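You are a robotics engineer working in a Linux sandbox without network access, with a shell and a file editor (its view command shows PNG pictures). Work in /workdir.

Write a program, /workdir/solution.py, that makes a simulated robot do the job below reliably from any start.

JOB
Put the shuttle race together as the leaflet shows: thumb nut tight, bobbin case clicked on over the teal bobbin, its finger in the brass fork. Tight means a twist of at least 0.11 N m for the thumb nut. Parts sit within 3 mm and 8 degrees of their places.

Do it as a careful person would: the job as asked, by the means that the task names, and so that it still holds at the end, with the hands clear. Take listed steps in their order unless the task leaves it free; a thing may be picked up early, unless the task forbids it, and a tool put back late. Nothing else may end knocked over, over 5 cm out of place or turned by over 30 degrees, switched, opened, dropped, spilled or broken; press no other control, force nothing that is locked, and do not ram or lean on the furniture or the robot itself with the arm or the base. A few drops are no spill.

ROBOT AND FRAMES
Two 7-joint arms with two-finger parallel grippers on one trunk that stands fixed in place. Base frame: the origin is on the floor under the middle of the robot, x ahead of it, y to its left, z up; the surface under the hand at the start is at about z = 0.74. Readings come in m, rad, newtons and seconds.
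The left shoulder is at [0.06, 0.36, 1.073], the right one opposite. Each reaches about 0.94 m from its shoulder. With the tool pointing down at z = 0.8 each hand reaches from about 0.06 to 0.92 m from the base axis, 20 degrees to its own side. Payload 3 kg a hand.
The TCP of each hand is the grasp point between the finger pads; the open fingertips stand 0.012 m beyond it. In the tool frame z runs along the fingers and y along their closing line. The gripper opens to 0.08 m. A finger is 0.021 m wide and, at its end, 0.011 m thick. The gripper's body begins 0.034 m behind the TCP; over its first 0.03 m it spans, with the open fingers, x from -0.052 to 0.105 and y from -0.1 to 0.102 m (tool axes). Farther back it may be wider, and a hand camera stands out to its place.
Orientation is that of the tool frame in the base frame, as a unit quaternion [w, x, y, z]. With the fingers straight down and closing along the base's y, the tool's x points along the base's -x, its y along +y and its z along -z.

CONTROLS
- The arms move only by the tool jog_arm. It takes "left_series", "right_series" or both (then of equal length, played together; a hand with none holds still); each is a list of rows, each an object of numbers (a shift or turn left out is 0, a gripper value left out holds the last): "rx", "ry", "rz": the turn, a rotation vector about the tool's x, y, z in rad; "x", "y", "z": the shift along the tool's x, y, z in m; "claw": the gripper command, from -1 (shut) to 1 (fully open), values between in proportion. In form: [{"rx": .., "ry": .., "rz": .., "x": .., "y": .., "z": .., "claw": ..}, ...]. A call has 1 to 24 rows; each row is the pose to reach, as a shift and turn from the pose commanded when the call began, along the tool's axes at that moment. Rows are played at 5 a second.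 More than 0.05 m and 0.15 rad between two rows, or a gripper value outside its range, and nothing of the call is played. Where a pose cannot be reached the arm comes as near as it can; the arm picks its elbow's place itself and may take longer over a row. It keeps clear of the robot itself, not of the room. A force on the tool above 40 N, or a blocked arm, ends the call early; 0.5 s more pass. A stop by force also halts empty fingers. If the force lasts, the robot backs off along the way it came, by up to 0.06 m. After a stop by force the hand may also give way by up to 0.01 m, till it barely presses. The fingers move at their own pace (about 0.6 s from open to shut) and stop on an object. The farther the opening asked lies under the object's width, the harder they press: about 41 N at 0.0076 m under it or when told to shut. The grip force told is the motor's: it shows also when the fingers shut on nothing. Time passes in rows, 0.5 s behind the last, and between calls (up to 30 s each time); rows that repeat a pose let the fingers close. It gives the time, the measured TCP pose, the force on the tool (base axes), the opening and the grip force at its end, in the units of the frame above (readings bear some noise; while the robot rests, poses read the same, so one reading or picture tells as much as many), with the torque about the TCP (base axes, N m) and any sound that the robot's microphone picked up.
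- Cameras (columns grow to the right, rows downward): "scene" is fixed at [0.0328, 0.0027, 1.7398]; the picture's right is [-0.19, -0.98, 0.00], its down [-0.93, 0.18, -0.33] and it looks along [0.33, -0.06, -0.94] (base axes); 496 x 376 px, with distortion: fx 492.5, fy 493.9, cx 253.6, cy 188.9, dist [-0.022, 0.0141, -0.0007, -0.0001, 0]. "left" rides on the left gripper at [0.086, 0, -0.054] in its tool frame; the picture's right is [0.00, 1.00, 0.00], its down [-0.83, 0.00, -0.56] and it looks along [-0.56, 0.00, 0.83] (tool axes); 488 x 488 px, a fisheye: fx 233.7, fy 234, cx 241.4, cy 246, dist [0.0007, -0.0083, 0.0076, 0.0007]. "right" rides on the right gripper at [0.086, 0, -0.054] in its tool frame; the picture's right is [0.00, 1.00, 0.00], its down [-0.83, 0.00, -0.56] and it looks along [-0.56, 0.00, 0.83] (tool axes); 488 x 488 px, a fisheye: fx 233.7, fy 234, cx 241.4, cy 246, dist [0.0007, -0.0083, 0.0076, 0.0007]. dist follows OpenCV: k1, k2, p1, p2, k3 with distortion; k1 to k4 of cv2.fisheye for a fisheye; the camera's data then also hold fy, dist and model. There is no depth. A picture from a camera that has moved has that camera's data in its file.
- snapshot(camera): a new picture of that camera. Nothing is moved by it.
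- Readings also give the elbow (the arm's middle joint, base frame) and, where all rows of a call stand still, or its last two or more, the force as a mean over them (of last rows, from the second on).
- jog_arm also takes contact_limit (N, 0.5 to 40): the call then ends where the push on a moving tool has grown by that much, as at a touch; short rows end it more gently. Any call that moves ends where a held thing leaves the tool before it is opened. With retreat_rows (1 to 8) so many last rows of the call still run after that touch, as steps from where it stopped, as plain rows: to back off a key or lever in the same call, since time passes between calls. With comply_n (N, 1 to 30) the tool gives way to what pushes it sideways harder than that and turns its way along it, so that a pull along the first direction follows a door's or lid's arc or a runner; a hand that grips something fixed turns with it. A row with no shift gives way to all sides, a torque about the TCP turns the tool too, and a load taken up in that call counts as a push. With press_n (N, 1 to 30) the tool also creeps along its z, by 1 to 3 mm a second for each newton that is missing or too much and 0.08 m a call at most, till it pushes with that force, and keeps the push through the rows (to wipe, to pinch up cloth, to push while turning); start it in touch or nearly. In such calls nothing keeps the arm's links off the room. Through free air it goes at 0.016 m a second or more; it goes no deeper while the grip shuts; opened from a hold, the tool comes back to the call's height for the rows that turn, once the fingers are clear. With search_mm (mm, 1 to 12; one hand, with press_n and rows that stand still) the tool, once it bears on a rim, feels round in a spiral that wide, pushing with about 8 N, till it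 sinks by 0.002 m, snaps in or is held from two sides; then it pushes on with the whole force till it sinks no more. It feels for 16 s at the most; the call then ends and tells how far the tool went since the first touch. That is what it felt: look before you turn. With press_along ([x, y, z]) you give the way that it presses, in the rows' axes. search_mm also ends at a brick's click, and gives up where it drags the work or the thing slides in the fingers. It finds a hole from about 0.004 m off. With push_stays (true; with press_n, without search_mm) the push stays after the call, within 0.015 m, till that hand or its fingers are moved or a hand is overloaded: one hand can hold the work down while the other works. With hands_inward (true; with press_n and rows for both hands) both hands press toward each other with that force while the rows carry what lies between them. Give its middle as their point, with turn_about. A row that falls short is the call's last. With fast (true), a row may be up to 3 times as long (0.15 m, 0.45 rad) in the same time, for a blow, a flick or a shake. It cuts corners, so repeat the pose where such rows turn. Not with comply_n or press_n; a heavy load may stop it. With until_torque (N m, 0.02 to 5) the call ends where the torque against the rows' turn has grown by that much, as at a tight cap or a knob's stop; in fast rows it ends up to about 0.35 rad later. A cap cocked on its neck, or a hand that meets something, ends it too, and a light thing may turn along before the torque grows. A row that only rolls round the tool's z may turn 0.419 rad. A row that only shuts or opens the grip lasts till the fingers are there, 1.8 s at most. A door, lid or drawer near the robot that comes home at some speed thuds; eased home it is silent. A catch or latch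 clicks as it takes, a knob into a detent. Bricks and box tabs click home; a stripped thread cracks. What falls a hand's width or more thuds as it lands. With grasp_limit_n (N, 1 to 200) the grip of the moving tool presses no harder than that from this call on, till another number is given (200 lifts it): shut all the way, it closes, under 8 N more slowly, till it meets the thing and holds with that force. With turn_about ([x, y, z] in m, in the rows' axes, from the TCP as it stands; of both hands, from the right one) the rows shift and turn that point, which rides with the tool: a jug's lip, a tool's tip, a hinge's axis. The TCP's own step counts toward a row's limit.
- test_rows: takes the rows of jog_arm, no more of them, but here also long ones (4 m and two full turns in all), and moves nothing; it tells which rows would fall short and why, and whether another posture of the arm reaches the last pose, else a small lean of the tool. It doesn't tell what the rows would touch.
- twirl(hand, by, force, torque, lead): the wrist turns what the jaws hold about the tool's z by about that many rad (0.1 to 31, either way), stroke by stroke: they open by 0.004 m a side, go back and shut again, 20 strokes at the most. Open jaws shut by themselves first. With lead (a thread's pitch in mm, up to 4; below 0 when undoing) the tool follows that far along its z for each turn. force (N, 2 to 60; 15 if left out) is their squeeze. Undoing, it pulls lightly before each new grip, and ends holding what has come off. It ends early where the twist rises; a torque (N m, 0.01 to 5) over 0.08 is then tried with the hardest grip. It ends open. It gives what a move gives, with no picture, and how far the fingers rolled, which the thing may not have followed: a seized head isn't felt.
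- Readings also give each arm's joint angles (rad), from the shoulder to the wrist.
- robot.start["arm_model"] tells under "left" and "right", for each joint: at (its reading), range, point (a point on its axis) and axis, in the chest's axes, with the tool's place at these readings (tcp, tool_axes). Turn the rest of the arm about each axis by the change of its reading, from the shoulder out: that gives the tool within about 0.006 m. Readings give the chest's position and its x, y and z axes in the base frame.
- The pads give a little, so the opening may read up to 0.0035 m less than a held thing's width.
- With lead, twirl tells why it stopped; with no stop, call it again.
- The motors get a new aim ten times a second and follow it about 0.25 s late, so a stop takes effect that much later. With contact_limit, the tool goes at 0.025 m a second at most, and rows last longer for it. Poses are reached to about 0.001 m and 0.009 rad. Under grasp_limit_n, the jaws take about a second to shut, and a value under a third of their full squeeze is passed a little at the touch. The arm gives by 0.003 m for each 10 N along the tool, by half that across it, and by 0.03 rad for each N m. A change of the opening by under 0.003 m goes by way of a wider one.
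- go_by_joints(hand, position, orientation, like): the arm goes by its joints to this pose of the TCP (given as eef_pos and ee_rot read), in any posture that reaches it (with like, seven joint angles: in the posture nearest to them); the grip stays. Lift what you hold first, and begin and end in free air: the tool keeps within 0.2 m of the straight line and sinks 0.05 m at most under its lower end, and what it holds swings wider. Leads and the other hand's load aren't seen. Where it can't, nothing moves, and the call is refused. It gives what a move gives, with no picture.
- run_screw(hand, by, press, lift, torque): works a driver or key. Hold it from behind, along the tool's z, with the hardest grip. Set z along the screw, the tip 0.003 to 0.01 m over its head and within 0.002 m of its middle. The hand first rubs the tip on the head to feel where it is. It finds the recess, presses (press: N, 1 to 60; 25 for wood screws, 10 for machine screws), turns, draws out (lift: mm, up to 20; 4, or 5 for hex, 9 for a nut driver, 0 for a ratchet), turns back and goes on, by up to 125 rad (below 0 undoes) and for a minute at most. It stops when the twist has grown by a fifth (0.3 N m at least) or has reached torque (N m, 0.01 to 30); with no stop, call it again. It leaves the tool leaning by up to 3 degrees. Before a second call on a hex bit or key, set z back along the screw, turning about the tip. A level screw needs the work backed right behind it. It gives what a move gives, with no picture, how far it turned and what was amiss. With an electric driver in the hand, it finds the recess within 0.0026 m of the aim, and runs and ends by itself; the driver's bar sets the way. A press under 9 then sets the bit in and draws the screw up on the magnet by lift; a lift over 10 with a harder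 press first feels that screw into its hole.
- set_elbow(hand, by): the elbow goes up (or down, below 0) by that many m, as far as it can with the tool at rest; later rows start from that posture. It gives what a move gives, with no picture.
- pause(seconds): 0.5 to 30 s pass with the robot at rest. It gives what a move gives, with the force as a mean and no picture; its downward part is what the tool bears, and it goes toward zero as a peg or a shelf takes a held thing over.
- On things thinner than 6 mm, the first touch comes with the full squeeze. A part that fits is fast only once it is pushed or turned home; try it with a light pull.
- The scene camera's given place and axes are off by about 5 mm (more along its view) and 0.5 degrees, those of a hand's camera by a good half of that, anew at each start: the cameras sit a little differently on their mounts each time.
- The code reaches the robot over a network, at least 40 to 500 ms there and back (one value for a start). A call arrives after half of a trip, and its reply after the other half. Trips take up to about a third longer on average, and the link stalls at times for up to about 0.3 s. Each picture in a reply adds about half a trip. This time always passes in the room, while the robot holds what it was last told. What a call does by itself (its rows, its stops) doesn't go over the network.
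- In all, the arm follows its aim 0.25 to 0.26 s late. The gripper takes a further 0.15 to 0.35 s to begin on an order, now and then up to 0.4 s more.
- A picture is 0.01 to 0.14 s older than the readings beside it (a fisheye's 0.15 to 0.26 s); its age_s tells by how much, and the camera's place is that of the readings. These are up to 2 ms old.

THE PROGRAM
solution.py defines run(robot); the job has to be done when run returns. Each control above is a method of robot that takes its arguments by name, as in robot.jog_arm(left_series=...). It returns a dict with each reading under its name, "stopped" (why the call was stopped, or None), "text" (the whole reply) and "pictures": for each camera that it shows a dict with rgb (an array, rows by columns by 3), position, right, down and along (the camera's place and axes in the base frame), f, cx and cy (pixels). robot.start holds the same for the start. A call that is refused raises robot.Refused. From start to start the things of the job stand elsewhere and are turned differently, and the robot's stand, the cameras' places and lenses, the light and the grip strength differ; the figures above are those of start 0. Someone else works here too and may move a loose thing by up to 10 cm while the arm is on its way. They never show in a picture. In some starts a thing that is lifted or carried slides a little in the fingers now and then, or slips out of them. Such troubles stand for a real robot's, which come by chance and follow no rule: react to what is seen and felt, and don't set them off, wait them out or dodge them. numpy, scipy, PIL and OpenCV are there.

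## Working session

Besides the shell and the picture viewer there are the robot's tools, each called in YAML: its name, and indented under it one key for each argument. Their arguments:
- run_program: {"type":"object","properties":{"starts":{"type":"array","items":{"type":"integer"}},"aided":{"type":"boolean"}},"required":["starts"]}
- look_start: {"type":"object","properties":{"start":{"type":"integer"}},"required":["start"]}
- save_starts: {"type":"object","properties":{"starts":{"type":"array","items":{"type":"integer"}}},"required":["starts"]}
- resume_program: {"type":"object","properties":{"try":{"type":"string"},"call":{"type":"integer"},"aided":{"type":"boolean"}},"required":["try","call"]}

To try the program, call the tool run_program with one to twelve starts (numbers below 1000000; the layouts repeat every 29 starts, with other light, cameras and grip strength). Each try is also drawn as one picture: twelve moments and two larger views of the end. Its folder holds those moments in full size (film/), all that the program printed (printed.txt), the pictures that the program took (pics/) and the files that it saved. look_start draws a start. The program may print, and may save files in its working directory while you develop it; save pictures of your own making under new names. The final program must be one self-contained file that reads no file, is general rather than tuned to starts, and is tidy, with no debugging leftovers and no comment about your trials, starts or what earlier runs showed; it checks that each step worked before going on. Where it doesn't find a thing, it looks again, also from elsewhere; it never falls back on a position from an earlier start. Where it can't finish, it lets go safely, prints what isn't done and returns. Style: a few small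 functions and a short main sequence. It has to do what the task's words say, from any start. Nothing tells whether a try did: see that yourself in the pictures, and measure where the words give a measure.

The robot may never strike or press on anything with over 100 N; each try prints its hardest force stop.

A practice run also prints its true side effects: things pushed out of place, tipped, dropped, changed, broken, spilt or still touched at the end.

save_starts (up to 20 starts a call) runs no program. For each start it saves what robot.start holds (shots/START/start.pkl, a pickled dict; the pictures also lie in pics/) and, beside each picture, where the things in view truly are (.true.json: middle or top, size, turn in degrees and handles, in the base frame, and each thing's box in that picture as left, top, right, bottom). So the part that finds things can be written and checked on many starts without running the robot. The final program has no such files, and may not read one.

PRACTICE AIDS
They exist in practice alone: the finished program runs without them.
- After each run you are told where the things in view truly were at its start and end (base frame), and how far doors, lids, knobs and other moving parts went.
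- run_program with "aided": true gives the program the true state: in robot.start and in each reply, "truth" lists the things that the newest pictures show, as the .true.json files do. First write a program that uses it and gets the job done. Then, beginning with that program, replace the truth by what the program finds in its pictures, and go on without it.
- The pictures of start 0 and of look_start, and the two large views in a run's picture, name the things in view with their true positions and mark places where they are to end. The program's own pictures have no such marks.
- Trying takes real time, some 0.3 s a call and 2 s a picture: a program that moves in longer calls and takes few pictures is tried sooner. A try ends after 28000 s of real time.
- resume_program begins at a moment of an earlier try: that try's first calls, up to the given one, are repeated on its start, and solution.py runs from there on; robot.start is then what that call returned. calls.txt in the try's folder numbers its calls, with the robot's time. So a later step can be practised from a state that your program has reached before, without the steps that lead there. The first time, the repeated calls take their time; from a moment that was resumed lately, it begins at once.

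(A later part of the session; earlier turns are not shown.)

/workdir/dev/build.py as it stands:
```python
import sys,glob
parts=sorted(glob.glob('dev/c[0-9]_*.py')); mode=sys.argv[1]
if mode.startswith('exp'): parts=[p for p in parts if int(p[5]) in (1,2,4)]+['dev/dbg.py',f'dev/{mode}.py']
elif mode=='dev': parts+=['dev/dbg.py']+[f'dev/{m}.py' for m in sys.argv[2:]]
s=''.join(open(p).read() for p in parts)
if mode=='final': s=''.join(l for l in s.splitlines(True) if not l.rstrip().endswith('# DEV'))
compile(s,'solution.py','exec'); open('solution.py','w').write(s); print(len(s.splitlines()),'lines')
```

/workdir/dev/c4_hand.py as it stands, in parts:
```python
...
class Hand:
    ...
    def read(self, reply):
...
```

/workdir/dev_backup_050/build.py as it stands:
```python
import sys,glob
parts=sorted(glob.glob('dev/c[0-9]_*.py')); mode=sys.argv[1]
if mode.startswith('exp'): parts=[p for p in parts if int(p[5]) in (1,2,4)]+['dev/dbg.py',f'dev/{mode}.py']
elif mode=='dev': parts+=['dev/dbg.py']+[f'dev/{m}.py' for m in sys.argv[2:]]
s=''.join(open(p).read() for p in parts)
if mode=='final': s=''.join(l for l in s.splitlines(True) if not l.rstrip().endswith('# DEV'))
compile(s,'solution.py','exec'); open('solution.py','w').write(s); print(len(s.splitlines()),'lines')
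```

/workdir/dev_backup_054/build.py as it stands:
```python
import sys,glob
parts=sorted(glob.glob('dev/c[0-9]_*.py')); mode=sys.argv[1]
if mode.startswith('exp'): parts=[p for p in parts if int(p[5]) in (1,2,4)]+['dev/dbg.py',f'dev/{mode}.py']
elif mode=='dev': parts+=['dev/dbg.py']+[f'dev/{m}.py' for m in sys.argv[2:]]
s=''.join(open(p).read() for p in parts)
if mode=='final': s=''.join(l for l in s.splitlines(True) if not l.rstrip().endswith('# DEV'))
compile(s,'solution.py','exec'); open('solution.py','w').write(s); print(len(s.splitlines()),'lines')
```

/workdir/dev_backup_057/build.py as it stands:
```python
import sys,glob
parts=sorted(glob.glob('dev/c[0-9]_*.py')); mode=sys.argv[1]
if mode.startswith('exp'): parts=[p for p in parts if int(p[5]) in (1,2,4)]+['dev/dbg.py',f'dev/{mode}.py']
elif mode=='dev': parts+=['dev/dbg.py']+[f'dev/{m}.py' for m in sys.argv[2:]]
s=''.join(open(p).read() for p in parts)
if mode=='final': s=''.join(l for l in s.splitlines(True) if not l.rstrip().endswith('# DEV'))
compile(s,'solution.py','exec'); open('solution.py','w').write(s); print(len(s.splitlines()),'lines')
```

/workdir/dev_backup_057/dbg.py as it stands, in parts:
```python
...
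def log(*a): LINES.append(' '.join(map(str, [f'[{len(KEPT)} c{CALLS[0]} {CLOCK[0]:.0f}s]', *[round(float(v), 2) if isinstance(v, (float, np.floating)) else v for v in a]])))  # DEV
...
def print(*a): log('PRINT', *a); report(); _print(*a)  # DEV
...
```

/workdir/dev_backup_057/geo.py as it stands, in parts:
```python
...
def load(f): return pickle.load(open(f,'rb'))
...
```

```bash
cd /workdir; python3 dev/build.py final; grep -n "DEV\|log(\|STAGES\|CLOCK\|TRUTH" solution.py; python3 -m pyflakes solution.py 2>&1 | head; awk 'length>120' solution.py | wc -l; cp solution.py dev/final_v1.py
```

```text
1238 lines
230:        red, green, blue = cv2.split(np.log(cv2.GaussianBlur(picture['rgb'].astype(np.float32), (0, 0), 1) + 3))
python3.13: No module named pyflakes
10
```

run_program:
  starts: [140,141,142,143]

```text
start 140: the program ran to its end; ended at 752 s after 377 calls; force stops 0; side effects: none; picture: runs/058_start140/film.png
truly, at the start (base frame, m): shuttle race middle [0.61, -0.026, 0.761], turned -54.0 degrees; shuttle hook middle [0.511, -0.164, 0.755], turned 11.0 degrees; teal bobbin middle [0.702, -0.108, 0.746], turned 162.0 degrees; race ring middle [0.415, -0.228, 0.746], turned 79.0 degrees; thumb nut middle [0.487, 0.073, 0.748], turned -27.0 degrees; bobbin case middle [0.718, -0.296, 0.749], turned -38.0 degrees; shuttle parts tray middle [0.541, -0.232, 0.747], turned -92.0 degrees; yellow t-shirt middle [0.806, 0.3, 0.777]; leaflet middle [0.863, -0.101, 0.873], turned -90.0 degrees
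truly, at the end (base frame, m): shuttle race middle [0.61, -0.027, 0.761], turned -55.0 degrees; shuttle hook middle [0.614, -0.025, 0.771], turned -55.0 degrees; teal bobbin middle [0.611, -0.027, 0.77], turned 178.0 degrees; race ring middle [0.611, -0.027, 0.774], turned -54.0 degrees; thumb nut middle [0.632, -0.057, 0.781], turned -59.0 degrees; bobbin case middle [0.616, -0.023, 0.773], turned -55.0 degrees
The shuttle race is together.

start 141: the program ran to its end; ended at 849 s after 416 calls; force stops 0; side effects: none; picture: runs/058_start141/film.png
truly, at the start (base frame, m): shuttle race middle [0.479, 0.125, 0.761], turned 95.0 degrees; shuttle hook middle [0.428, -0.33, 0.749], turned 45.0 degrees; teal bobbin middle [0.634, 0.038, 0.746], turned -170.0 degrees; race ring middle [0.447, -0.05, 0.757], turned 170.0 degrees; thumb nut middle [0.395, -0.174, 0.748], turned 86.0 degrees; bobbin case middle [0.392, -0.229, 0.749], turned -71.0 degrees; yellow t-shirt middle [0.756, 0.4, 0.777]; shuttle parts tray middle [0.525, -0.16, 0.747], turned -90.0 degrees; leaflet middle [0.793, 0.059, 0.873], turned -94.0 degrees; green long-sleeved top middle [0.753, -0.403, 0.769]
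truly, at the end (base frame, m): shuttle race middle [0.479, 0.126, 0.761], turned 95.0 degrees; shuttle hook middle [0.476, 0.126, 0.771], turned 90.0 degrees; teal bobbin middle [0.48, 0.126, 0.77], turned -157.0 degrees; race ring middle [0.479, 0.126, 0.774], turned 95.0 degrees; thumb nut middle [0.476, 0.162, 0.781], turned 45.0 degrees; bobbin case middle [0.474, 0.126, 0.773], turned 96.0 degrees
Looking again: stopped in row 5 (right hand): the held thing left the tool; the commanded pose is now the measured one.
The shuttle race is together.

start 142: the program ran to its end; ended at 966 s after 440 calls; force stops 0; side effects: none; picture: runs/058_start142/film.png
truly, at the start (base frame, m): shuttle race middle [0.557, 0.084, 0.761], turned -109.0 degrees; shuttle hook middle [0.455, -0.002, 0.749], turned -43.0 degrees; teal bobbin middle [0.666, -0.029, 0.746], turned -55.0 degrees; race ring middle [0.676, -0.182, 0.756], turned 18.0 degrees; thumb nut middle [0.651, -0.392, 0.748], turned -54.0 degrees; bobbin case middle [0.548, -0.078, 0.749], turned 59.0 degrees; shuttle parts tray middle [0.575, -0.21, 0.747], turned -90.0 degrees; green long-sleeved top middle [0.803, -0.453, 0.769]; leaflet middle [0.866, 0.014, 0.873], turned -97.0 degrees; yellow t-shirt middle [0.806, 0.349, 0.777]
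truly, at the end (base frame, m): shuttle race middle [0.557, 0.084, 0.761], turned -109.0 degrees; shuttle hook middle [0.561, 0.083, 0.771], turned -110.0 degrees; teal bobbin middle [0.558, 0.084, 0.77], turned -35.0 degrees; race ring middle [0.557, 0.085, 0.774], turned -110.0 degrees; thumb nut middle [0.545, 0.049, 0.781], turned -50.0 degrees; bobbin case middle [0.563, 0.082, 0.773], turned -108.0 degrees
Looking again: stopped in row 9 (right hand): the held thing left the tool; the commanded pose is now the measured one.
The shuttle race is together.

start 143: the program ran to its end; ended at 720 s after 338 calls; force stops 0; side effects: none; picture: runs/058_start143/film.png
truly, at the start (base frame, m): shuttle race middle [0.347, 0.207, 0.761], turned 74.0 degrees; shuttle hook middle [0.307, -0.249, 0.749], turned 13.0 degrees; teal bobbin middle [0.356, 0.032, 0.746], turned 104.0 degrees; race ring middle [0.392, -0.062, 0.756], turned -95.0 degrees; thumb nut middle [0.313, -0.006, 0.748], turned 32.0 degrees; bobbin case middle [0.4, -0.316, 0.749], turned 90.0 degrees; leaflet middle [0.671, -0.014, 0.873], turned -96.0 degrees; shuttle parts tray middle [0.428, -0.148, 0.747], turned -90.0 degrees; yellow t-shirt middle [0.656, 0.399, 0.777]; green long-sleeved top middle [0.653, -0.403, 0.769]
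truly, at the end (base frame, m): shuttle race middle [0.43, 0.219, 0.761], turned 87.0 degrees; shuttle hook middle [0.427, 0.22, 0.771], turned 85.0 degrees; teal bobbin middle [0.43, 0.22, 0.77], turned 131.0 degrees; race ring middle [0.43, 0.219, 0.774], turned 87.0 degrees; thumb nut middle [0.432, 0.256, 0.781], turned 19.0 degrees; bobbin case middle [0.424, 0.22, 0.773], turned 87.0 degrees
The shuttle race is together.
```

View /workdir/runs/058_start141/film.png

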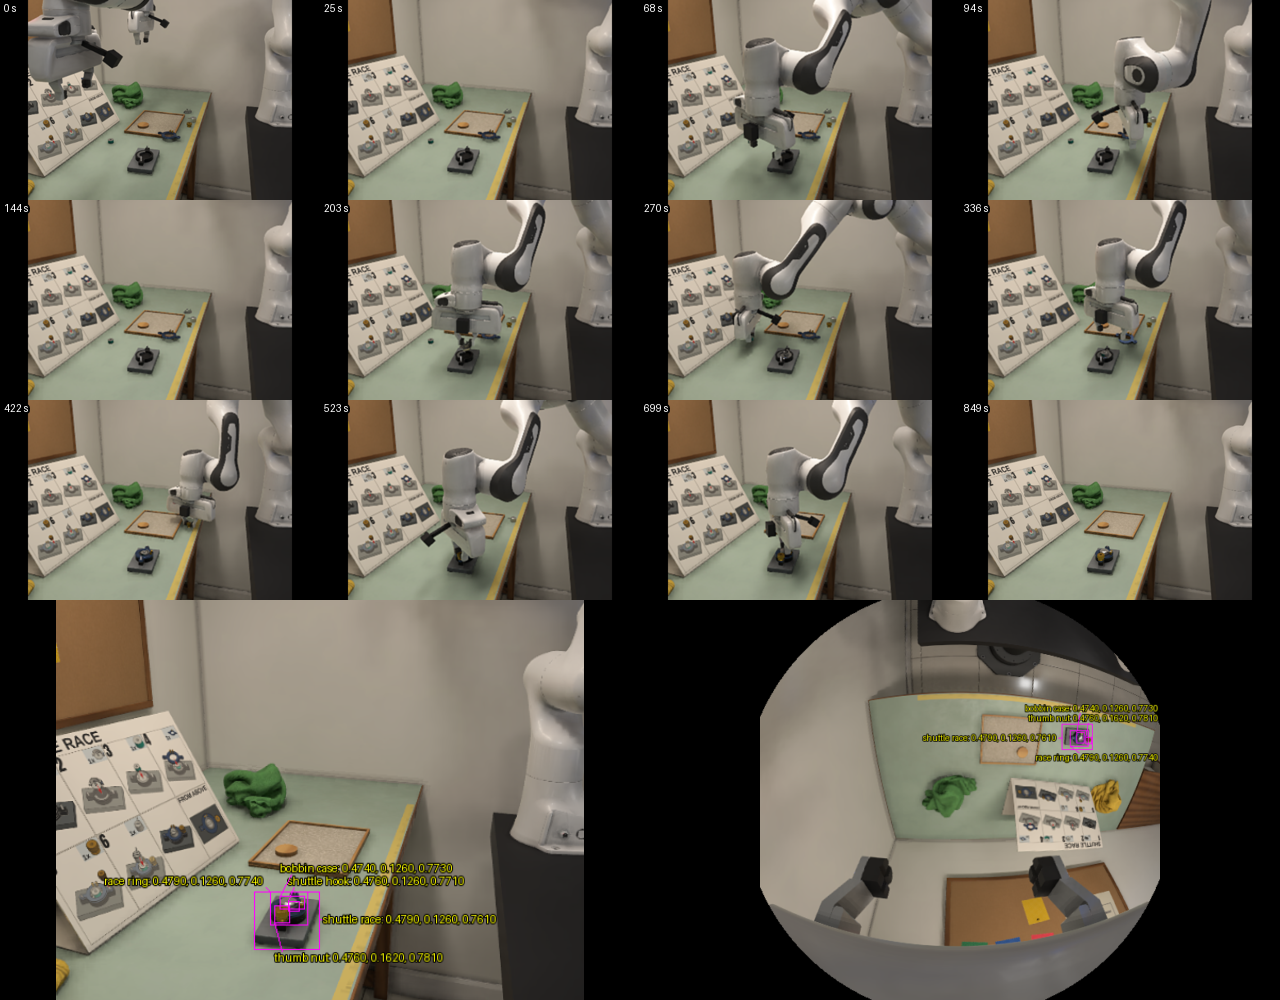

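```bash
cd /workdir; python3 - <<'E'
import glob,re
for f in sorted(glob.glob('runs/05[1237]_*/log.txt')):
    L=open(f).read().splitlines()
    s=[l for l in L if ' sits hook' in l]; e=[l for l in L if '] end ' in l]
    if not s or not e: continue
    a=re.findall(r'\[([^\[\]]*)\]',s[-1])
    b=re.findall(r'\[([^\[\]]*)\]',e[-1])
    print(f[5:17].ljust(13),'seen',a[1].split()[3],'true',a[2].split()[3],'end hook',b[1].split(',')[3],'ring',b[3].split(',')[3],'case',b[5].split(',')[3])
E
```

```text
051_start1/l  seen -0.38 true , end hook   1.  ring  -0. case   2. 
051_start12/  seen 1.39 true , end hook   0.  ring   0.  case   0. 
051_start16/  seen -0.64 true , end hook   4.  ring   0. case  -1. 
051_start17/  seen 1.53 true 22. end hook  -2.  ring  -0.  case  -0. 
051_start18/  seen 1.23 true , end hook  -3.  ring  -1.  case   4. 
051_start19/  seen -1.07 true , end hook  -0.  ring   1.  case   2. 
051_start20/  seen 0.46 true , end hook   2.  ring   0.  case   1. 
051_start8/l  seen 1.62 true , end hook   0.  ring   0. case   0. 
052_start22/  seen -0.18 true , end hook  -2.  ring  -0. case  -0. 
052_start23/  seen 0.67 true , end hook  -3.  ring   0. case  -1. 
052_start24/  seen 1.06 true 22. end hook  -2.  ring   0.  case  -1. 
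052_start25/  seen 3.14 true , end hook  -0.  ring  -0. case  -1. 
052_start26/  seen 0.97 true , end hook  -2.  ring   0. case   2. 
052_start27/  seen -0.07 true 22. end hook  -6.  ring   0. case   1. 
052_start66/  seen -3.67 true , end hook  -1.  ring   0.  case  -1. 
052_start8/l  seen -4.8 true , end hook  -1.  ring   1. case   2. 
053_start116  seen 0.2 true , end hook  -2.  ring   0. case   0. 
053_start117  seen 2.56 true , end hook   2.  ring   0. case   0. 
053_start118  seen -0.8 true , end hook  -1.  ring  -0.  case  -1. 
053_start119  seen 0.78 true , end hook  -2.  ring  -1. case    49. 
053_start120  seen -1.13 true , end hook   2.  ring  -0. case   173. 
053_start121  seen -0.08 true , end hook  -3.  ring  -0.  case  -0. 
053_start122  seen -2.74 true , end hook  -1.  ring   0.  case  -1. 
053_start123  seen -1.53 true , end hook  -4.  ring   0.  case   -15. 
053_start124  seen -4.08 true , end hook  -2.  ring   0.  case   1. 
053_start125  seen 1.32 true , end hook  -3.  ring   0. case   1. 
057_start130  seen 2.29 true , end hook   0.  ring   0. case   1. 
057_start131  seen 0.07 true , end hook  -1.  ring  -0.  case  -2. 
057_start132  seen 1.55 true , end hook  -1.  ring   0.  case   1. 
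057_start133  seen 2.19 true , end hook   1.  ring  -0.  case  -1. 
057_start134  seen 1.95 true , end hook  -1.  ring  -0.  case  -2. 
057_start135  seen -4.53 true , end hook  -1.  ring  -0. case   1. 
057_start136  seen -0.49 true , end hook   3.  ring   0.  case  -1. 
057_start137  seen -0.88 true , end hook  -2.  ring  -0. case   1. 
```

```bash
cd /workdir; cat > dev/u1.py <<'E'
import glob,pickle,re,numpy as np,sys
for f in sorted(sum([glob.glob(f'runs/{p}_*/log.txt') for p in sys.argv[1:]],[])):
    d=f[:-8]; L=open(f).read().splitlines(); out=[]
    for l in L:
        m=re.match(r'\[(\d+) .*\] (insert \w+ (\w+)|sits (\w+)|end|last turn)',l)
        if not m: continue
        try: t=pickle.load(open(f'{d}/v{int(m[1]):03d}.pkl','rb'))['truth']
        except: continue
        h,r=t['shuttle hook'],t['shuttle race']
        if np.hypot(*(np.array(h['centre'])-r['centre'])[:2])>.008 or h['centre'][2]>.7725: continue
        a=int((h['yaw']-r['yaw']+180)%360-180)
        tag=('i' if m[3] else 's')+(m[3] or m[4] or m[2])[0]
        out.append(f'{tag}{a}')
    print(d[5:].ljust(13),*out)
E
python3 dev/u1.py 051 052 053 057
```

```text
051_start1    sh1 sh1 sb1 ib1 sb1 sb1 sr1 ir1 sr1 sr1 sn1 in1 sn1 sl1 sn2 sn2 sc2 ic2 ic2 ic2 sc2 ic3 ic3 ic3 ic3 ic3 ic3 ic3 ic3 sc3 ic-1 sc-1 ic1 ic1 sc1 sc1 sc1 se1
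051_start12   sh-1 sh-1 sb-1 ib-1 sb-1 sb-1 sr-1 sr-1 ir-1 sr-1 sr-1 sn-1 in-1 sn0 sl0 sn-1 sn-1 sc-1 sc-1 ic-1 sc0 sc0 sc0 se0
051_start16   sh2 sh2 sb2 ib2 sb4 sb4 sr4 ir4 ir4 ir4 sr4 sr4 sn4 in4 sn4 sl4 sn4 sn4 sc4 ic4 ic4 sc4 sc4 sc4 se4
051_start17   sh-1 sh-1 sb-1 sb-1 ib-1 sb-1 sb-1 sb-1 sr-1 ir-1 ir-1 sr-1 sr-1 sn-1 in-1 sn-1 sl-1 sn-2 sn-2 sc-2 sc-2 ic-2 sc-2 sc-2 sc-2 se-2
051_start18   sh-1 sh-1 sb-1 ib-1 sb-1 ib-1 sb-1 sb-1 sr-1 ir-1 sr-1 sr-1 sn-1 in-1 sn-2 sl-2 sn-2 sn-2 sc-2 ic-2 sc-2 sc-3 sc-3 se-3
051_start19   sh-1 sh-1 sb-1 ib-1 sb0 sb0 sr0 ir0 sr0 sr0 sn0 in0 sn-1 sl-1 sn0 sn0 sc0 ic0 sc0 sc0 sc0 se0
051_start20   sh3 sh3 sb3 ib3 sb3 sb3 sr3 ir3 sr3 sr3 sn3 in3 sn3 sl3 sn2 sn2 sc2 sc2 ic2 ic2 ic2 sc2 sc2 sc2 se2
051_start8    sh0 sh0 sb0 sb0 ib0 sb0 sb0 sr0 ir0 sr0 sr0 sn0 in0 in0 in0 in0 in0 in0 in0 in0 in0 in0 sn0 sl0 sn0 sn0 sc0 sc0 ic0 ic0 sc0 sc0 sc0 se0
052_start22   sh-1 sh-1 sb-1 ib-1 sb-1 sb-1 sr-1 ir-1 sr-1 sr-1 sn-1 sn-1 in-1 in-1 in-1 in-1 sn-1 sl-1 sn-1 sn-1 sc-1 ic-1 ic-1 sc-2 sc-2 sc-2 se-2
052_start23   sh-2 sh-2 sb-2 ib-2 ib-2 sb-2 sb-2 sr-2 ir-2 ir-2 sr-2 sr-2 sn-2 in-2 sn-1 sl-1 sn-1 sn-1 sc-1 ic-1 ic-2 sc-3 sc-3 sc-3 se-3
052_start24   sh-2 sh-2 sb-2 ib-2 sb-2 sb-2 sr-2 ir-2 sr-2 sr-2 sn-2 in-2 in-2 in-2 in-2 sn-2 sl-2 sn-2 sn-2 sc-2 sc-2 ic-2 sc-3 sc-2 sc-2 se-2
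052_start25   sh1 sh1 sb1 ib1 ib1 sb1 sb1 sr1 ir1 ir1 sr1 sr1 sn1 in1 in1 in1 in1 sn1 sl1 sn1 sn1 sc1 ic1 ic1 ic1 ic1 sc2 ic2 ic2 ic-1 ic0 ic0 ic0 ic-1 ic-1 sc0 sc0 sc0 se0
052_start26   sh-1 sh-1 sb-1 ib-1 sb-1 sb-2 sb-2 sr-2 ir-2 sr-2 sr-2 sn-2 in-2 in-2 in-2 in-2 in-2 in-2 sn-2 sl-2 sn-2 sn-2 sc-2 ic-2 sc-2 sc-2 sc-2 se-2
052_start27   sh-2 sh-2 sb-2 ib-2 sb-1 sb-6 sb-6 sr-6 ir-6 sr-6 sr-6 sn-6 in-6 sn-6 sl-6 sn-7 sn-7 sc-7 ic-7 sc-6 sc-6 sc-6 se-6
052_start66   sh0 sh0 sb0 ib0 sb-1 sb-1 sr-1 ir-1 ir-1 ir-1 ir-1 ir-1 ir-1 ir-1 sr-1 sr-1 sn-1 in-1 in-1 in-1 in-1 in-1 in-1 in-1 sn-1 sl-1 sn-1 sn-1 sc-1 ic-1 sc-1 sc-1 sc-1 se-1
052_start8    sh-2 sh-2 sb-2 ib-2 sb-1 sb-1 sr-1 sr-1 ir-1 sr-1 sr-1 sn-1 sn-1 in-1 sn-1 sl-1 sn-1 sn-1 sc-1 ic-1 sc-1 sc-1 sc-1 se-1
053_start116  sh-2 sb-2 sb-2 ib-2 sb-2 sr-2 ir-2 ir-2 sr-2 sn-2 in-2 in-2 sn-2 sl-2 sn-3 sn-3 sc-3 sc-3 sc-3 sc-3 sc-3 sc-3 ic-3 ic-3 sc-2 sc-2 sc-2 se-2
053_start117  sh2 sb2 ib2 sb2 sr2 ir2 ir2 sr2 sn2 in2 sn3 sl3 sn2 sn2 sc2 ic2 ic2 sc2 sc2 sc2 se2
053_start118  sh-2 sb-2 ib-2 sb-1 sr-1 ir-1 ir-1 sr-1 sn-1 in-1 sn-1 sl-1 sn-1 sn-1 sc-1 ic-1 sc-1 sc-1 sc-1 se-1
053_start119  sh-2 sb-2 ib-2 sb-2 sr-2 ir-2 ir-2 ir-2 ir-2 sr-2 sn-2 sn-2 se-2
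053_start120  sh2 sb2 ib2 sb2 sr2 sr2 ir2 sr2 sn2 in2 sn2 sl2 sn2 sn2 se2
053_start121  sh-2 sb-2 ib-2 sb-2 sr-2 ir-2 ir-2 ir-2 sr-2 sn-2 in-2 sn-2 sl-2 sn-2 sn-2 sc-2 ic-2 sc-3 sc-3 sc-3 se-3
053_start122  sh-1 sb-1 ib-1 sb0 sr0 ir0 sr0 sn0 sn0 sn0 in0 sn-1 sl-1 sn-1 sn-1 sc-1 sc-1 ic-1 sc-1 sc-1 sc-1 se-1
053_start123  sh-3 sb-3 ib-3 sb-4 sr-4 sr-4 ir-4 sr-4 sn-4 se-4
053_start124  sh-2 sb-2 ib-2 sb-3 sr-3 ir-3 sr-3 sn-3 in-3 in-3 in-3 in-3 in-3 in-3 in-3 sn-3 sl-3 sn-2 sn-2 sc-2 ic-2 sc-2 ic-2 ic-2 sc-1 sc-2 ic-2 sc-2 sc-2 sc-2 se-2
053_start125  sh-1 sb-1 ib-1 sb-1 sr-1 sr-1 ir-1 ir-1 ir-1 ir-1 ir-1 ir-1 ir-1 sr-1 ir-1 sr-1 sn-1 in-1 sn-1 sl-1 sn-1 sn-1 sc-1 ic-1 ic-1 ic-1 sc-3 ic-3 sc-3 sc-3 sc-3 se-3
057_start130  sh1 sb1 ib1 sb1 sr1 ir1 sr1 sn1 sn1 in1 in1 sn1 sl1 sn1 sn1 sc1 ic1 sc0 sc0 sc0 se0
057_start131  sh-2 sb-2 ib-2 sb-2 sr-2 ir-2 sr-2 sn-2 in-2 sn-1 sl-1 sn-1 sn-1 sc-1 ic-1 sc-1 ic-1 ic0 ic-1 sc-1 sc-1 sc-1 se-1
057_start132  sh-1 sb-1 ib-1 sb-1 sr-1 ir-1 sr-1 sn-1 sn-1 sn-1 in-1 sn-1 sl-1 sn-2 sn-2 sc-2 ic-2 sc-1 sc-1 sc-1 se-1
057_start133  sh1 sb1 ib1 sb2 sr2 ir2 sr2 sn2 in2 in2 in2 in2 sn1 sl1 sn1 sn1 sc1 ic1 sc1 sc1 sc1 se1
057_start134  sh0 sb0 ib0 sb0 sr0 ir0 sr0 sn0 in0 sn-1 sl-1 sn0 sn0 sc0 ic0 ic0 sc-1 sc-1 sc-1 se-1
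057_start135  sh-2 sb-2 ib-2 sb-1 sr-1 ir-1 sr-1 sn-1 in-1 in-1 in-1 sn0 sl0 sn-1 sn-1 sc-1 ic-1 ic-1 ic-1 sc-1 sc-1 sc-1 se-1
057_start136  sh2 sb2 ib2 sb3 sr3 ir3 sr3 sn3 in3 sn3 sl3 sn2 sn2 sc2 ic2 ic2 sc3 sc3 sc3 se3
057_start137  sh-3 sb-3 sb-3 ib-3 sb-3 sr-3 ir-3 sr-3 sn-3 in-3 sn-3 sl-3 sn-3 sn-3 sc-3 sc-3 ic-3 sc-2 sc-2 sc-2 se-2
```

```bash
cd /workdir; python3 dev/build.py dev; cat > dev/u2.py <<'E'
# short digest of a batch
import glob,re,sys,numpy as np
for f in sorted(sum([glob.glob(f'runs/{p}_*/log.txt') for p in sys.argv[1:]],[])):
    L=open(f).read().splitlines(); e=[l for l in L if '] end ' in l]
    n=lambda k:sum(k in l for l in L)
    ins=''.join(f"{p[0]}{sum('] insert' in l and ' '+p+' ' in l for l in L)}" for p in ('hook','bobbin','ring','nut','case'))
    gr=''.join(f"{p[0]}{sum('] gripped '+p in l for l in L)}" for p in ('hook','bobbin','ring','nut','case'))
    r=''
    if e:
        b=[np.array(eval('['+x+']')) for x in re.findall(r'array\(\[([^\[\]]*)\]',e[-1])]
        S=[(0,0,22),(0,0,24),(0,0,28),(37,0,33),(0,0,24)]
        r=f"off {max(np.linalg.norm(v[:3]-s) for v,s in zip(b,S)):.1f} turn {b[0][3]:.0f},{b[2][3]:.0f},{b[4][3]:.0f}"
    print(f[5:-8].ljust(13),L[-1].split(']')[0][1:].ljust(16),'grips',gr,'ins',ins,'insp',n('] inspect'),'up',n('] turn up'),'unw',n('unwind'),'strokes',n('] stroke'),'last',n('last turn'),'snap',n('heard snap'),'other sounds',n('heard')-n('heard snap'),r,'|',*[l.split('PRINT ')[1].replace('Looking again: ','')[:32]+';' for l in L if 'PRINT' in l and 'together' not in l])
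E
python3 dev/u2.py 057
```

```text
1301 lines
057_start130  64 c355 723s     grips h1b1r1n1c1 ins h1b1r1n2c1 insp 14 up 0 unw 0 strokes 12 last 1 snap 1 other sounds 0 off 1.5 turn 0,0,1 | the nut is no longer there.;
057_start131  65 c360 716s     grips h1b1r1n1c2 ins h2b1r1n1c4 insp 13 up 0 unw 0 strokes 12 last 1 snap 1 other sounds 0 off 1.4 turn -1,-0,-2 |
057_start132  65 c357 739s     grips h1b1r1n3c1 ins h1b1r1n1c1 insp 14 up 0 unw 0 strokes 11 last 1 snap 1 other sounds 0 off 1.0 turn -1,0,1 | stopped in row 6 (right hand): t; stopped in row 18 (right hand): ;
057_start133  77 c407 860s     grips h2b1r1n1c1 ins h3b1r1n4c1 insp 16 up 0 unw 0 strokes 12 last 1 snap 1 other sounds 0 off 1.0 turn 1,-0,-1 | the hook slipped out.;
057_start134  59 c325 607s     grips h1b1r1n1c1 ins h2b1r1n1c2 insp 12 up 0 unw 0 strokes 12 last 1 snap 1 other sounds 0 off 1.5 turn -1,-0,-2 |
057_start135  63 c374 812s     grips h1b1r1n1c1 ins h3b1r1n3c3 insp 12 up 0 unw 0 strokes 12 last 1 snap 1 other sounds 0 off 1.3 turn -1,-0,1 |
057_start136  61 c328 714s     grips h1b1r1n1c1 ins h1b1r1n1c2 insp 13 up 0 unw 0 strokes 12 last 1 snap 1 other sounds 0 off 1.0 turn 3,0,-1 |
057_start137  65 c367 748s     grips h1b2r1n1c2 ins h1b1r1n1c1 insp 14 up 0 unw 0 strokes 12 last 1 snap 1 other sounds 0 off 1.0 turn -2,-0,1 |
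```

run_program:
  starts: [144,145,146,147,148,149,150,151,152,153,154,155]
  aided: true

```text
start 144: the program ran to its end; ended at 744 s after 385 calls; force stops 0; side effects: none; picture: runs/059_start144/film.png
truly, at the start (base frame, m): shuttle race middle [0.471, 0.304, 0.761], turned 179.0 degrees; shuttle hook middle [0.5, 0.1, 0.749], turned 177.0 degrees; teal bobbin middle [0.402, 0.21, 0.746], turned 91.0 degrees; race ring middle [0.342, 0.021, 0.757], turned 57.0 degrees; thumb nut middle [0.346, 0.139, 0.748], turned 64.0 degrees; bobbin case middle [0.36, -0.143, 0.755], turned -38.0 degrees; shuttle parts tray middle [0.425, -0.06, 0.747], turned -90.0 degrees; leaflet middle [0.709, 0.088, 0.873], turned -92.0 degrees; yellow t-shirt middle [0.656, 0.499, 0.777]; green long-sleeved top middle [0.653, -0.303, 0.769]
truly, at the end (base frame, m): shuttle race middle [0.47, 0.305, 0.761], turned 178.0 degrees; shuttle hook middle [0.47, 0.302, 0.771], turned 176.0 degrees; race ring middle [0.47, 0.305, 0.774], turned 178.0 degrees; thumb nut middle [0.433, 0.306, 0.781], turned 70.0 degrees; bobbin case middle [0.47, 0.299, 0.773], turned 178.0 degrees
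Looking again: stopped in row 7 (left hand): the held thing left the tool; the commanded pose is now the measured one.
Looking again: stopped in row 4 (left hand): the held thing left the tool; the commanded pose is now the measured one.
The shuttle race is together.

start 145: the program ran to its end; ended at 962 s after 472 calls; force stops 0; side effects: none; picture: runs/059_start145/film.png
truly, at the start (base frame, m): shuttle race middle [0.485, 0.091, 0.761], turned 89.0 degrees; shuttle hook middle [0.309, -0.269, 0.749], turned -90.0 degrees; teal bobbin middle [0.332, -0.028, 0.746], turned 93.0 degrees; race ring middle [0.453, -0.161, 0.757], turned 71.0 degrees; thumb nut middle [0.317, -0.113, 0.748], turned -129.0 degrees; bobbin case middle [0.373, -0.096, 0.749], turned -127.0 degrees; leaflet middle [0.683, -0.118, 0.873], turned -90.0 degrees; yellow t-shirt middle [0.656, 0.3, 0.777]; shuttle parts tray middle [0.424, -0.268, 0.747], turned -88.0 degrees; green long-sleeved top middle [0.653, -0.503, 0.769]
truly, at the end (base frame, m): shuttle race middle [0.488, 0.094, 0.761], turned 86.0 degrees; shuttle hook middle [0.485, 0.094, 0.771], turned 85.0 degrees; race ring middle [0.488, 0.094, 0.774], turned 86.0 degrees; thumb nut middle [0.49, 0.131, 0.781], turned 168.0 degrees; bobbin case middle [0.482, 0.094, 0.773], turned 86.0 degrees
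Looking again: the hook is no longer there.
Looking again: stopped in row 11 (left hand): the held thing left the tool; the commanded pose is now the measured one.
Looking again: stopped in row 9 (left hand): the force on the tool changed by as much as was asked; the commanded pose now lies on the row's line, as far along as the tool got.
The shuttle race is together.

start 146: the program ran to its end; ended at 1181 s after 563 calls; force stops 0; side effects: none; picture: runs/059_start146/film.png
truly, at the start (base frame, m): shuttle race middle [0.605, -0.076, 0.761], turned -8.0 degrees; shuttle hook middle [0.647, -0.209, 0.749], turned -94.0 degrees; teal bobbin middle [0.606, -0.385, 0.746], turned -108.0 degrees; race ring middle [0.49, 0.071, 0.746], turned -139.0 degrees; thumb nut middle [0.635, -0.319, 0.748], turned -35.0 degrees; bobbin case middle [0.511, -0.334, 0.755], turned 46.0 degrees; shuttle parts tray middle [0.525, -0.26, 0.747], turned -90.0 degrees; leaflet middle [0.813, -0.154, 0.873], turned -99.0 degrees; yellow t-shirt middle [0.756, 0.3, 0.777]; green long-sleeved top middle [0.753, -0.503, 0.769]
truly, at the end (base frame, m): shuttle race middle [0.605, -0.076, 0.761], turned -9.0 degrees; shuttle hook middle [0.605, -0.073, 0.771], turned -7.0 degrees; teal bobbin middle [0.605, -0.076, 0.77], turned -78.0 degrees; race ring middle [0.606, -0.077, 0.774], turned -9.0 degrees; thumb nut middle [0.641, -0.083, 0.781], turned -40.0 degrees; bobbin case middle [0.606, -0.07, 0.773], turned -11.0 degrees
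Looking again: stopped in row 7 (right hand): the held thing left the tool; the commanded pose is now the measured one.
Looking again: the race was moved.
Looking again: stopped in row 6 (right hand): the held thing left the tool; the commanded pose is now the measured one.
Looking again: stopped in row 8 (right hand): the held thing left the tool; the commanded pose is now the measured one.
The shuttle race is together.

start 147: the program ran to its end; ended at 677 s after 318 calls; force stops 0; side effects: none; picture: runs/059_start147/film.png
truly, at the start (base frame, m): shuttle race middle [0.481, 0.012, 0.761], turned 160.0 degrees; shuttle hook middle [0.629, 0.013, 0.749], turned -20.0 degrees; teal bobbin middle [0.65, -0.106, 0.746], turned 116.0 degrees; race ring middle [0.468, 0.131, 0.746], turned -88.0 degrees; thumb nut middle [0.534, 0.12, 0.748], turned 28.0 degrees; bobbin case middle [0.516, -0.344, 0.749], turned 176.0 degrees; yellow t-shirt middle [0.756, 0.35, 0.777]; shuttle parts tray middle [0.48, -0.204, 0.747], turned -89.0 degrees; leaflet middle [0.806, -0.072, 0.873], turned -92.0 degrees; green long-sleeved top middle [0.753, -0.453, 0.769]
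truly, at the end (base frame, m): shuttle race middle [0.527, -0.01, 0.761], turned 162.0 degrees; shuttle hook middle [0.526, -0.013, 0.771], turned 160.0 degrees; teal bobbin middle [0.527, -0.01, 0.77], turned 128.0 degrees; race ring middle [0.527, -0.01, 0.774], turned 162.0 degrees; thumb nut middle [0.492, 0.001, 0.781], turned -2.0 degrees; bobbin case middle [0.525, -0.016, 0.773], turned 162.0 degrees
The shuttle race is together.

start 148: the program ran to its end; ended at 672 s after 340 calls; force stops 0; side effects: none; picture: runs/059_start148/film.png
truly, at the start (base frame, m): shuttle race middle [0.457, -0.014, 0.761], turned 140.0 degrees; shuttle hook middle [0.493, -0.248, 0.755], turned 127.0 degrees; teal bobbin middle [0.627, -0.11, 0.746], turned 4.0 degrees; race ring middle [0.614, -0.208, 0.755], turned -104.0 degrees; thumb nut middle [0.581, -0.002, 0.748], turned 7.0 degrees; bobbin case middle [0.669, -0.352, 0.749], turned -171.0 degrees; yellow t-shirt middle [0.756, 0.3, 0.777]; shuttle parts tray middle [0.515, -0.274, 0.747], turned -85.0 degrees; leaflet middle [0.817, -0.069, 0.873], turned -83.0 degrees; green long-sleeved top middle [0.753, -0.503, 0.769]
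truly, at the end (base frame, m): shuttle race middle [0.457, -0.015, 0.761], turned 140.0 degrees; shuttle hook middle [0.455, -0.017, 0.771], turned 139.0 degrees; teal bobbin middle [0.457, -0.014, 0.77], turned 24.0 degrees; race ring middle [0.457, -0.015, 0.774], turned 140.0 degrees; thumb nut middle [0.429, 0.009, 0.781], turned -26.0 degrees; bobbin case middle [0.453, -0.019, 0.773], turned 141.0 degrees
The shuttle race is together.

start 149: the program ran to its end; ended at 856 s after 494 calls; force stops 0; side effects: none; picture: runs/059_start149/film.png
truly, at the start (base frame, m): shuttle race middle [0.468, 0.323, 0.761], turned 174.0 degrees; shuttle hook middle [0.395, -0.196, 0.749], turned -32.0 degrees; teal bobbin middle [0.421, 0.135, 0.746], turned 168.0 degrees; race ring middle [0.524, 0.004, 0.759], turned 166.0 degrees; thumb nut middle [0.507, 0.135, 0.748], turned 0.0 degrees; bobbin case middle [0.592, 0.092, 0.749], turned -14.0 degrees; shuttle parts tray middle [0.44, -0.04, 0.747], turned -92.0 degrees; leaflet middle [0.766, 0.082, 0.873], turned -81.0 degrees; yellow t-shirt middle [0.706, 0.499, 0.777]
truly, at the end (base frame, m): shuttle race middle [0.466, 0.324, 0.761], turned 173.0 degrees; shuttle hook middle [0.466, 0.32, 0.771], turned 177.0 degrees; race ring middle [0.467, 0.324, 0.774], turned 174.0 degrees; thumb nut middle [0.43, 0.328, 0.781], turned 5.0 degrees; bobbin case middle [0.465, 0.318, 0.773], turned 172.0 degrees
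The shuttle race is together.

start 150: the program ran to its end; ended at 1089 s after 563 calls; force stops 0; side effects: none; picture: runs/059_start150/film.png
truly, at the start (base frame, m): shuttle race middle [0.421, 0.14, 0.761], turned -153.0 degrees; shuttle hook middle [0.589, -0.216, 0.749], turned 126.0 degrees; teal bobbin middle [0.527, -0.339, 0.746], turned -35.0 degrees; race ring middle [0.545, -0.122, 0.759], turned 151.0 degrees; thumb nut middle [0.352, -0.036, 0.748], turned -69.0 degrees; bobbin case middle [0.571, 0.13, 0.749], turned -43.0 degrees; green long-sleeved top middle [0.703, -0.453, 0.769]; shuttle parts tray middle [0.475, -0.21, 0.747], turned -90.0 degrees; leaflet middle [0.744, -0.084, 0.873], turned -92.0 degrees; yellow t-shirt middle [0.706, 0.35, 0.777]
truly, at the end (base frame, m): shuttle race middle [0.42, 0.138, 0.761], turned -152.0 degrees; shuttle hook middle [0.422, 0.135, 0.771], turned -153.0 degrees; teal bobbin middle [0.42, 0.139, 0.77], turned 29.0 degrees; race ring middle [0.42, 0.138, 0.774], turned -152.0 degrees; thumb nut middle [0.387, 0.121, 0.781], turned -176.0 degrees; bobbin case middle [0.423, 0.133, 0.773], turned -153.0 degrees
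Looking again: stopped in row 4 (right hand): the held thing left the tool; the commanded pose is now the measured one.
Looking again: stopped in row 6 (right hand): the held thing left the tool; the commanded pose is now the measured one.
Looking again: the hand did not get where it was sent.
Looking again: the nut did not come up.
Looking again: stopped in row 24 (right hand): the held thing left the tool; the commanded pose is now the measured one.
The shuttle race is together.

start 151: the program ran to its end; ended at 729 s after 358 calls; force stops 0; side effects: none; picture: runs/059_start151/film.png
truly, at the start (base frame, m): shuttle race middle [0.406, 0.001, 0.761], turned -71.0 degrees; shuttle hook middle [0.465, -0.435, 0.749], turned -26.0 degrees; teal bobbin middle [0.59, -0.042, 0.746], turned -72.0 degrees; race ring middle [0.533, -0.245, 0.76], turned -46.0 degrees; thumb nut middle [0.497, -0.07, 0.748], turned -176.0 degrees; bobbin case middle [0.495, -0.112, 0.75], turned -5.0 degrees; yellow t-shirt middle [0.706, 0.299, 0.777]; shuttle parts tray middle [0.475, -0.26, 0.747], turned -90.0 degrees; leaflet middle [0.756, -0.115, 0.873], turned -92.0 degrees; green long-sleeved top middle [0.703, -0.503, 0.769]
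truly, at the end (base frame, m): shuttle race middle [0.406, 0.001, 0.761], turned -71.0 degrees; shuttle hook middle [0.41, 0.001, 0.771], turned -72.0 degrees; teal bobbin middle [0.407, 0.0, 0.77], turned -54.0 degrees; race ring middle [0.406, 0.0, 0.774], turned -71.0 degrees; thumb nut middle [0.418, -0.034, 0.781], turned 173.0 degrees; bobbin case middle [0.412, 0.002, 0.773], turned -70.0 degrees
The shuttle race is together.

start 152: the program ran to its end; ended at 612 s after 325 calls; force stops 0; side effects: none; picture: runs/059_start152/film.png
truly, at the start (base frame, m): shuttle race middle [0.478, 0.239, 0.761], turned 109.0 degrees; shuttle hook middle [0.47, 0.119, 0.749], turned -49.0 degrees; teal bobbin middle [0.483, -0.115, 0.752], turned 154.0 degrees; race ring middle [0.638, -0.125, 0.753], turned -70.0 degrees; thumb nut middle [0.384, -0.072, 0.748], turned 179.0 degrees; bobbin case middle [0.624, 0.131, 0.749], turned 94.0 degrees; shuttle parts tray middle [0.525, -0.06, 0.747], turned -90.0 degrees; leaflet middle [0.815, 0.062, 0.873], turned -85.0 degrees; green long-sleeved top middle [0.753, -0.303, 0.769]; yellow t-shirt middle [0.756, 0.5, 0.777]
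truly, at the end (base frame, m): shuttle race middle [0.478, 0.239, 0.761], turned 109.0 degrees; shuttle hook middle [0.475, 0.238, 0.771], turned 110.0 degrees; race ring middle [0.478, 0.239, 0.774], turned 109.0 degrees; thumb nut middle [0.466, 0.274, 0.781], turned -160.0 degrees; bobbin case middle [0.473, 0.237, 0.773], turned 109.0 degrees
The shuttle race is together.

start 153: the program ran to its end; ended at 680 s after 354 calls; force stops 0; side effects: none; picture: runs/059_start153/film.png
truly, at the start (base frame, m): shuttle race middle [0.479, 0.08, 0.761], turned 104.0 degrees; shuttle hook middle [0.543, -0.03, 0.749], turned -175.0 degrees; teal bobbin middle [0.369, 0.131, 0.746], turned -142.0 degrees; race ring middle [0.308, -0.036, 0.746], turned 100.0 degrees; thumb nut middle [0.48, -0.366, 0.748], turned 73.0 degrees; bobbin case middle [0.29, -0.272, 0.749], turned 49.0 degrees; yellow t-shirt middle [0.656, 0.35, 0.777]; leaflet middle [0.709, -0.073, 0.873], turned -91.0 degrees; shuttle parts tray middle [0.425, -0.21, 0.747], turned -90.0 degrees; green long-sleeved top middle [0.653, -0.453, 0.769]
truly, at the end (base frame, m): shuttle race middle [0.478, 0.079, 0.761], turned 105.0 degrees; shuttle hook middle [0.475, 0.078, 0.771], turned 101.0 degrees; race ring middle [0.478, 0.079, 0.774], turned 105.0 degrees; thumb nut middle [0.469, 0.115, 0.781], turned 107.0 degrees; bobbin case middle [0.473, 0.077, 0.773], turned 103.0 degrees
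The shuttle race is together.

start 154: the program ran to its end; ended at 660 s after 346 calls; force stops 0; side effects: none; picture: runs/059_start154/film.png
truly, at the start (base frame, m): shuttle race middle [0.426, 0.225, 0.761], turned 4.0 degrees; shuttle hook middle [0.331, -0.14, 0.749], turned -51.0 degrees; teal bobbin middle [0.57, 0.196, 0.746], turned 155.0 degrees; race ring middle [0.351, 0.125, 0.746], turned 155.0 degrees; thumb nut middle [0.568, 0.074, 0.748], turned -159.0 degrees; bobbin case middle [0.463, 0.029, 0.755], turned 40.0 degrees; leaflet middle [0.724, 0.063, 0.873], turned -82.0 degrees; shuttle parts tray middle [0.479, -0.072, 0.747], turned -92.0 degrees; yellow t-shirt middle [0.706, 0.499, 0.777]; green long-sleeved top middle [0.703, -0.303, 0.769]
truly, at the end (base frame, m): shuttle race middle [0.49, 0.189, 0.761], turned 8.0 degrees; shuttle hook middle [0.49, 0.192, 0.771], turned 6.0 degrees; race ring middle [0.49, 0.189, 0.774], turned 8.0 degrees; thumb nut middle [0.527, 0.194, 0.781], turned 177.0 degrees; bobbin case middle [0.49, 0.195, 0.773], turned 6.0 degrees
truly, parts that move: mailer left front ear turns from 90 (shut) to 0 (open) degrees: -0 at the start, -0 to -0 on the way, -0 at the end; mailer left outer wall turns from 90 (shut) to 0 (open) degrees: -0 at the start, -0 to -0 on the way, -0 at the end; mailer left inner wall turns from 90 (shut) to 0 (open) degrees: 0 at the start, 0 to 0 on the way, 0 at the end
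Looking again: stopped in row 3 (left hand): the held thing left the tool; the commanded pose is now the measured one.
Looking again: stopped in row 6 (left hand): the held thing left the tool; the commanded pose is now the measured one.
The shuttle race is together.

start 155: the program ran to its end; ended at 730 s after 366 calls; force stops 0; side effects: none; picture: runs/059_start155/film.png
truly, at the start (base frame, m): shuttle race middle [0.572, 0.087, 0.761], turned -145.0 degrees; shuttle hook middle [0.658, -0.095, 0.749], turned -104.0 degrees; teal bobbin middle [0.505, -0.04, 0.746], turned 116.0 degrees; race ring middle [0.53, -0.159, 0.757], turned -124.0 degrees; thumb nut middle [0.656, -0.268, 0.748], turned 12.0 degrees; bobbin case middle [0.556, -0.444, 0.749], turned -16.0 degrees; shuttle parts tray middle [0.511, -0.272, 0.747], turned -88.0 degrees; leaflet middle [0.815, -0.151, 0.873], turned -89.0 degrees; yellow t-shirt middle [0.756, 0.3, 0.777]; green long-sleeved top middle [0.753, -0.503, 0.769]
truly, at the end (base frame, m): shuttle race middle [0.571, 0.086, 0.761], turned -145.0 degrees; shuttle hook middle [0.573, 0.084, 0.771], turned -146.0 degrees; teal bobbin middle [0.571, 0.086, 0.77], turned 120.0 degrees; race ring middle [0.57, 0.086, 0.774], turned -145.0 degrees; thumb nut middle [0.541, 0.065, 0.781], turned 24.0 degrees; bobbin case middle [0.574, 0.082, 0.773], turned -145.0 degrees
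The shuttle race is together.
```

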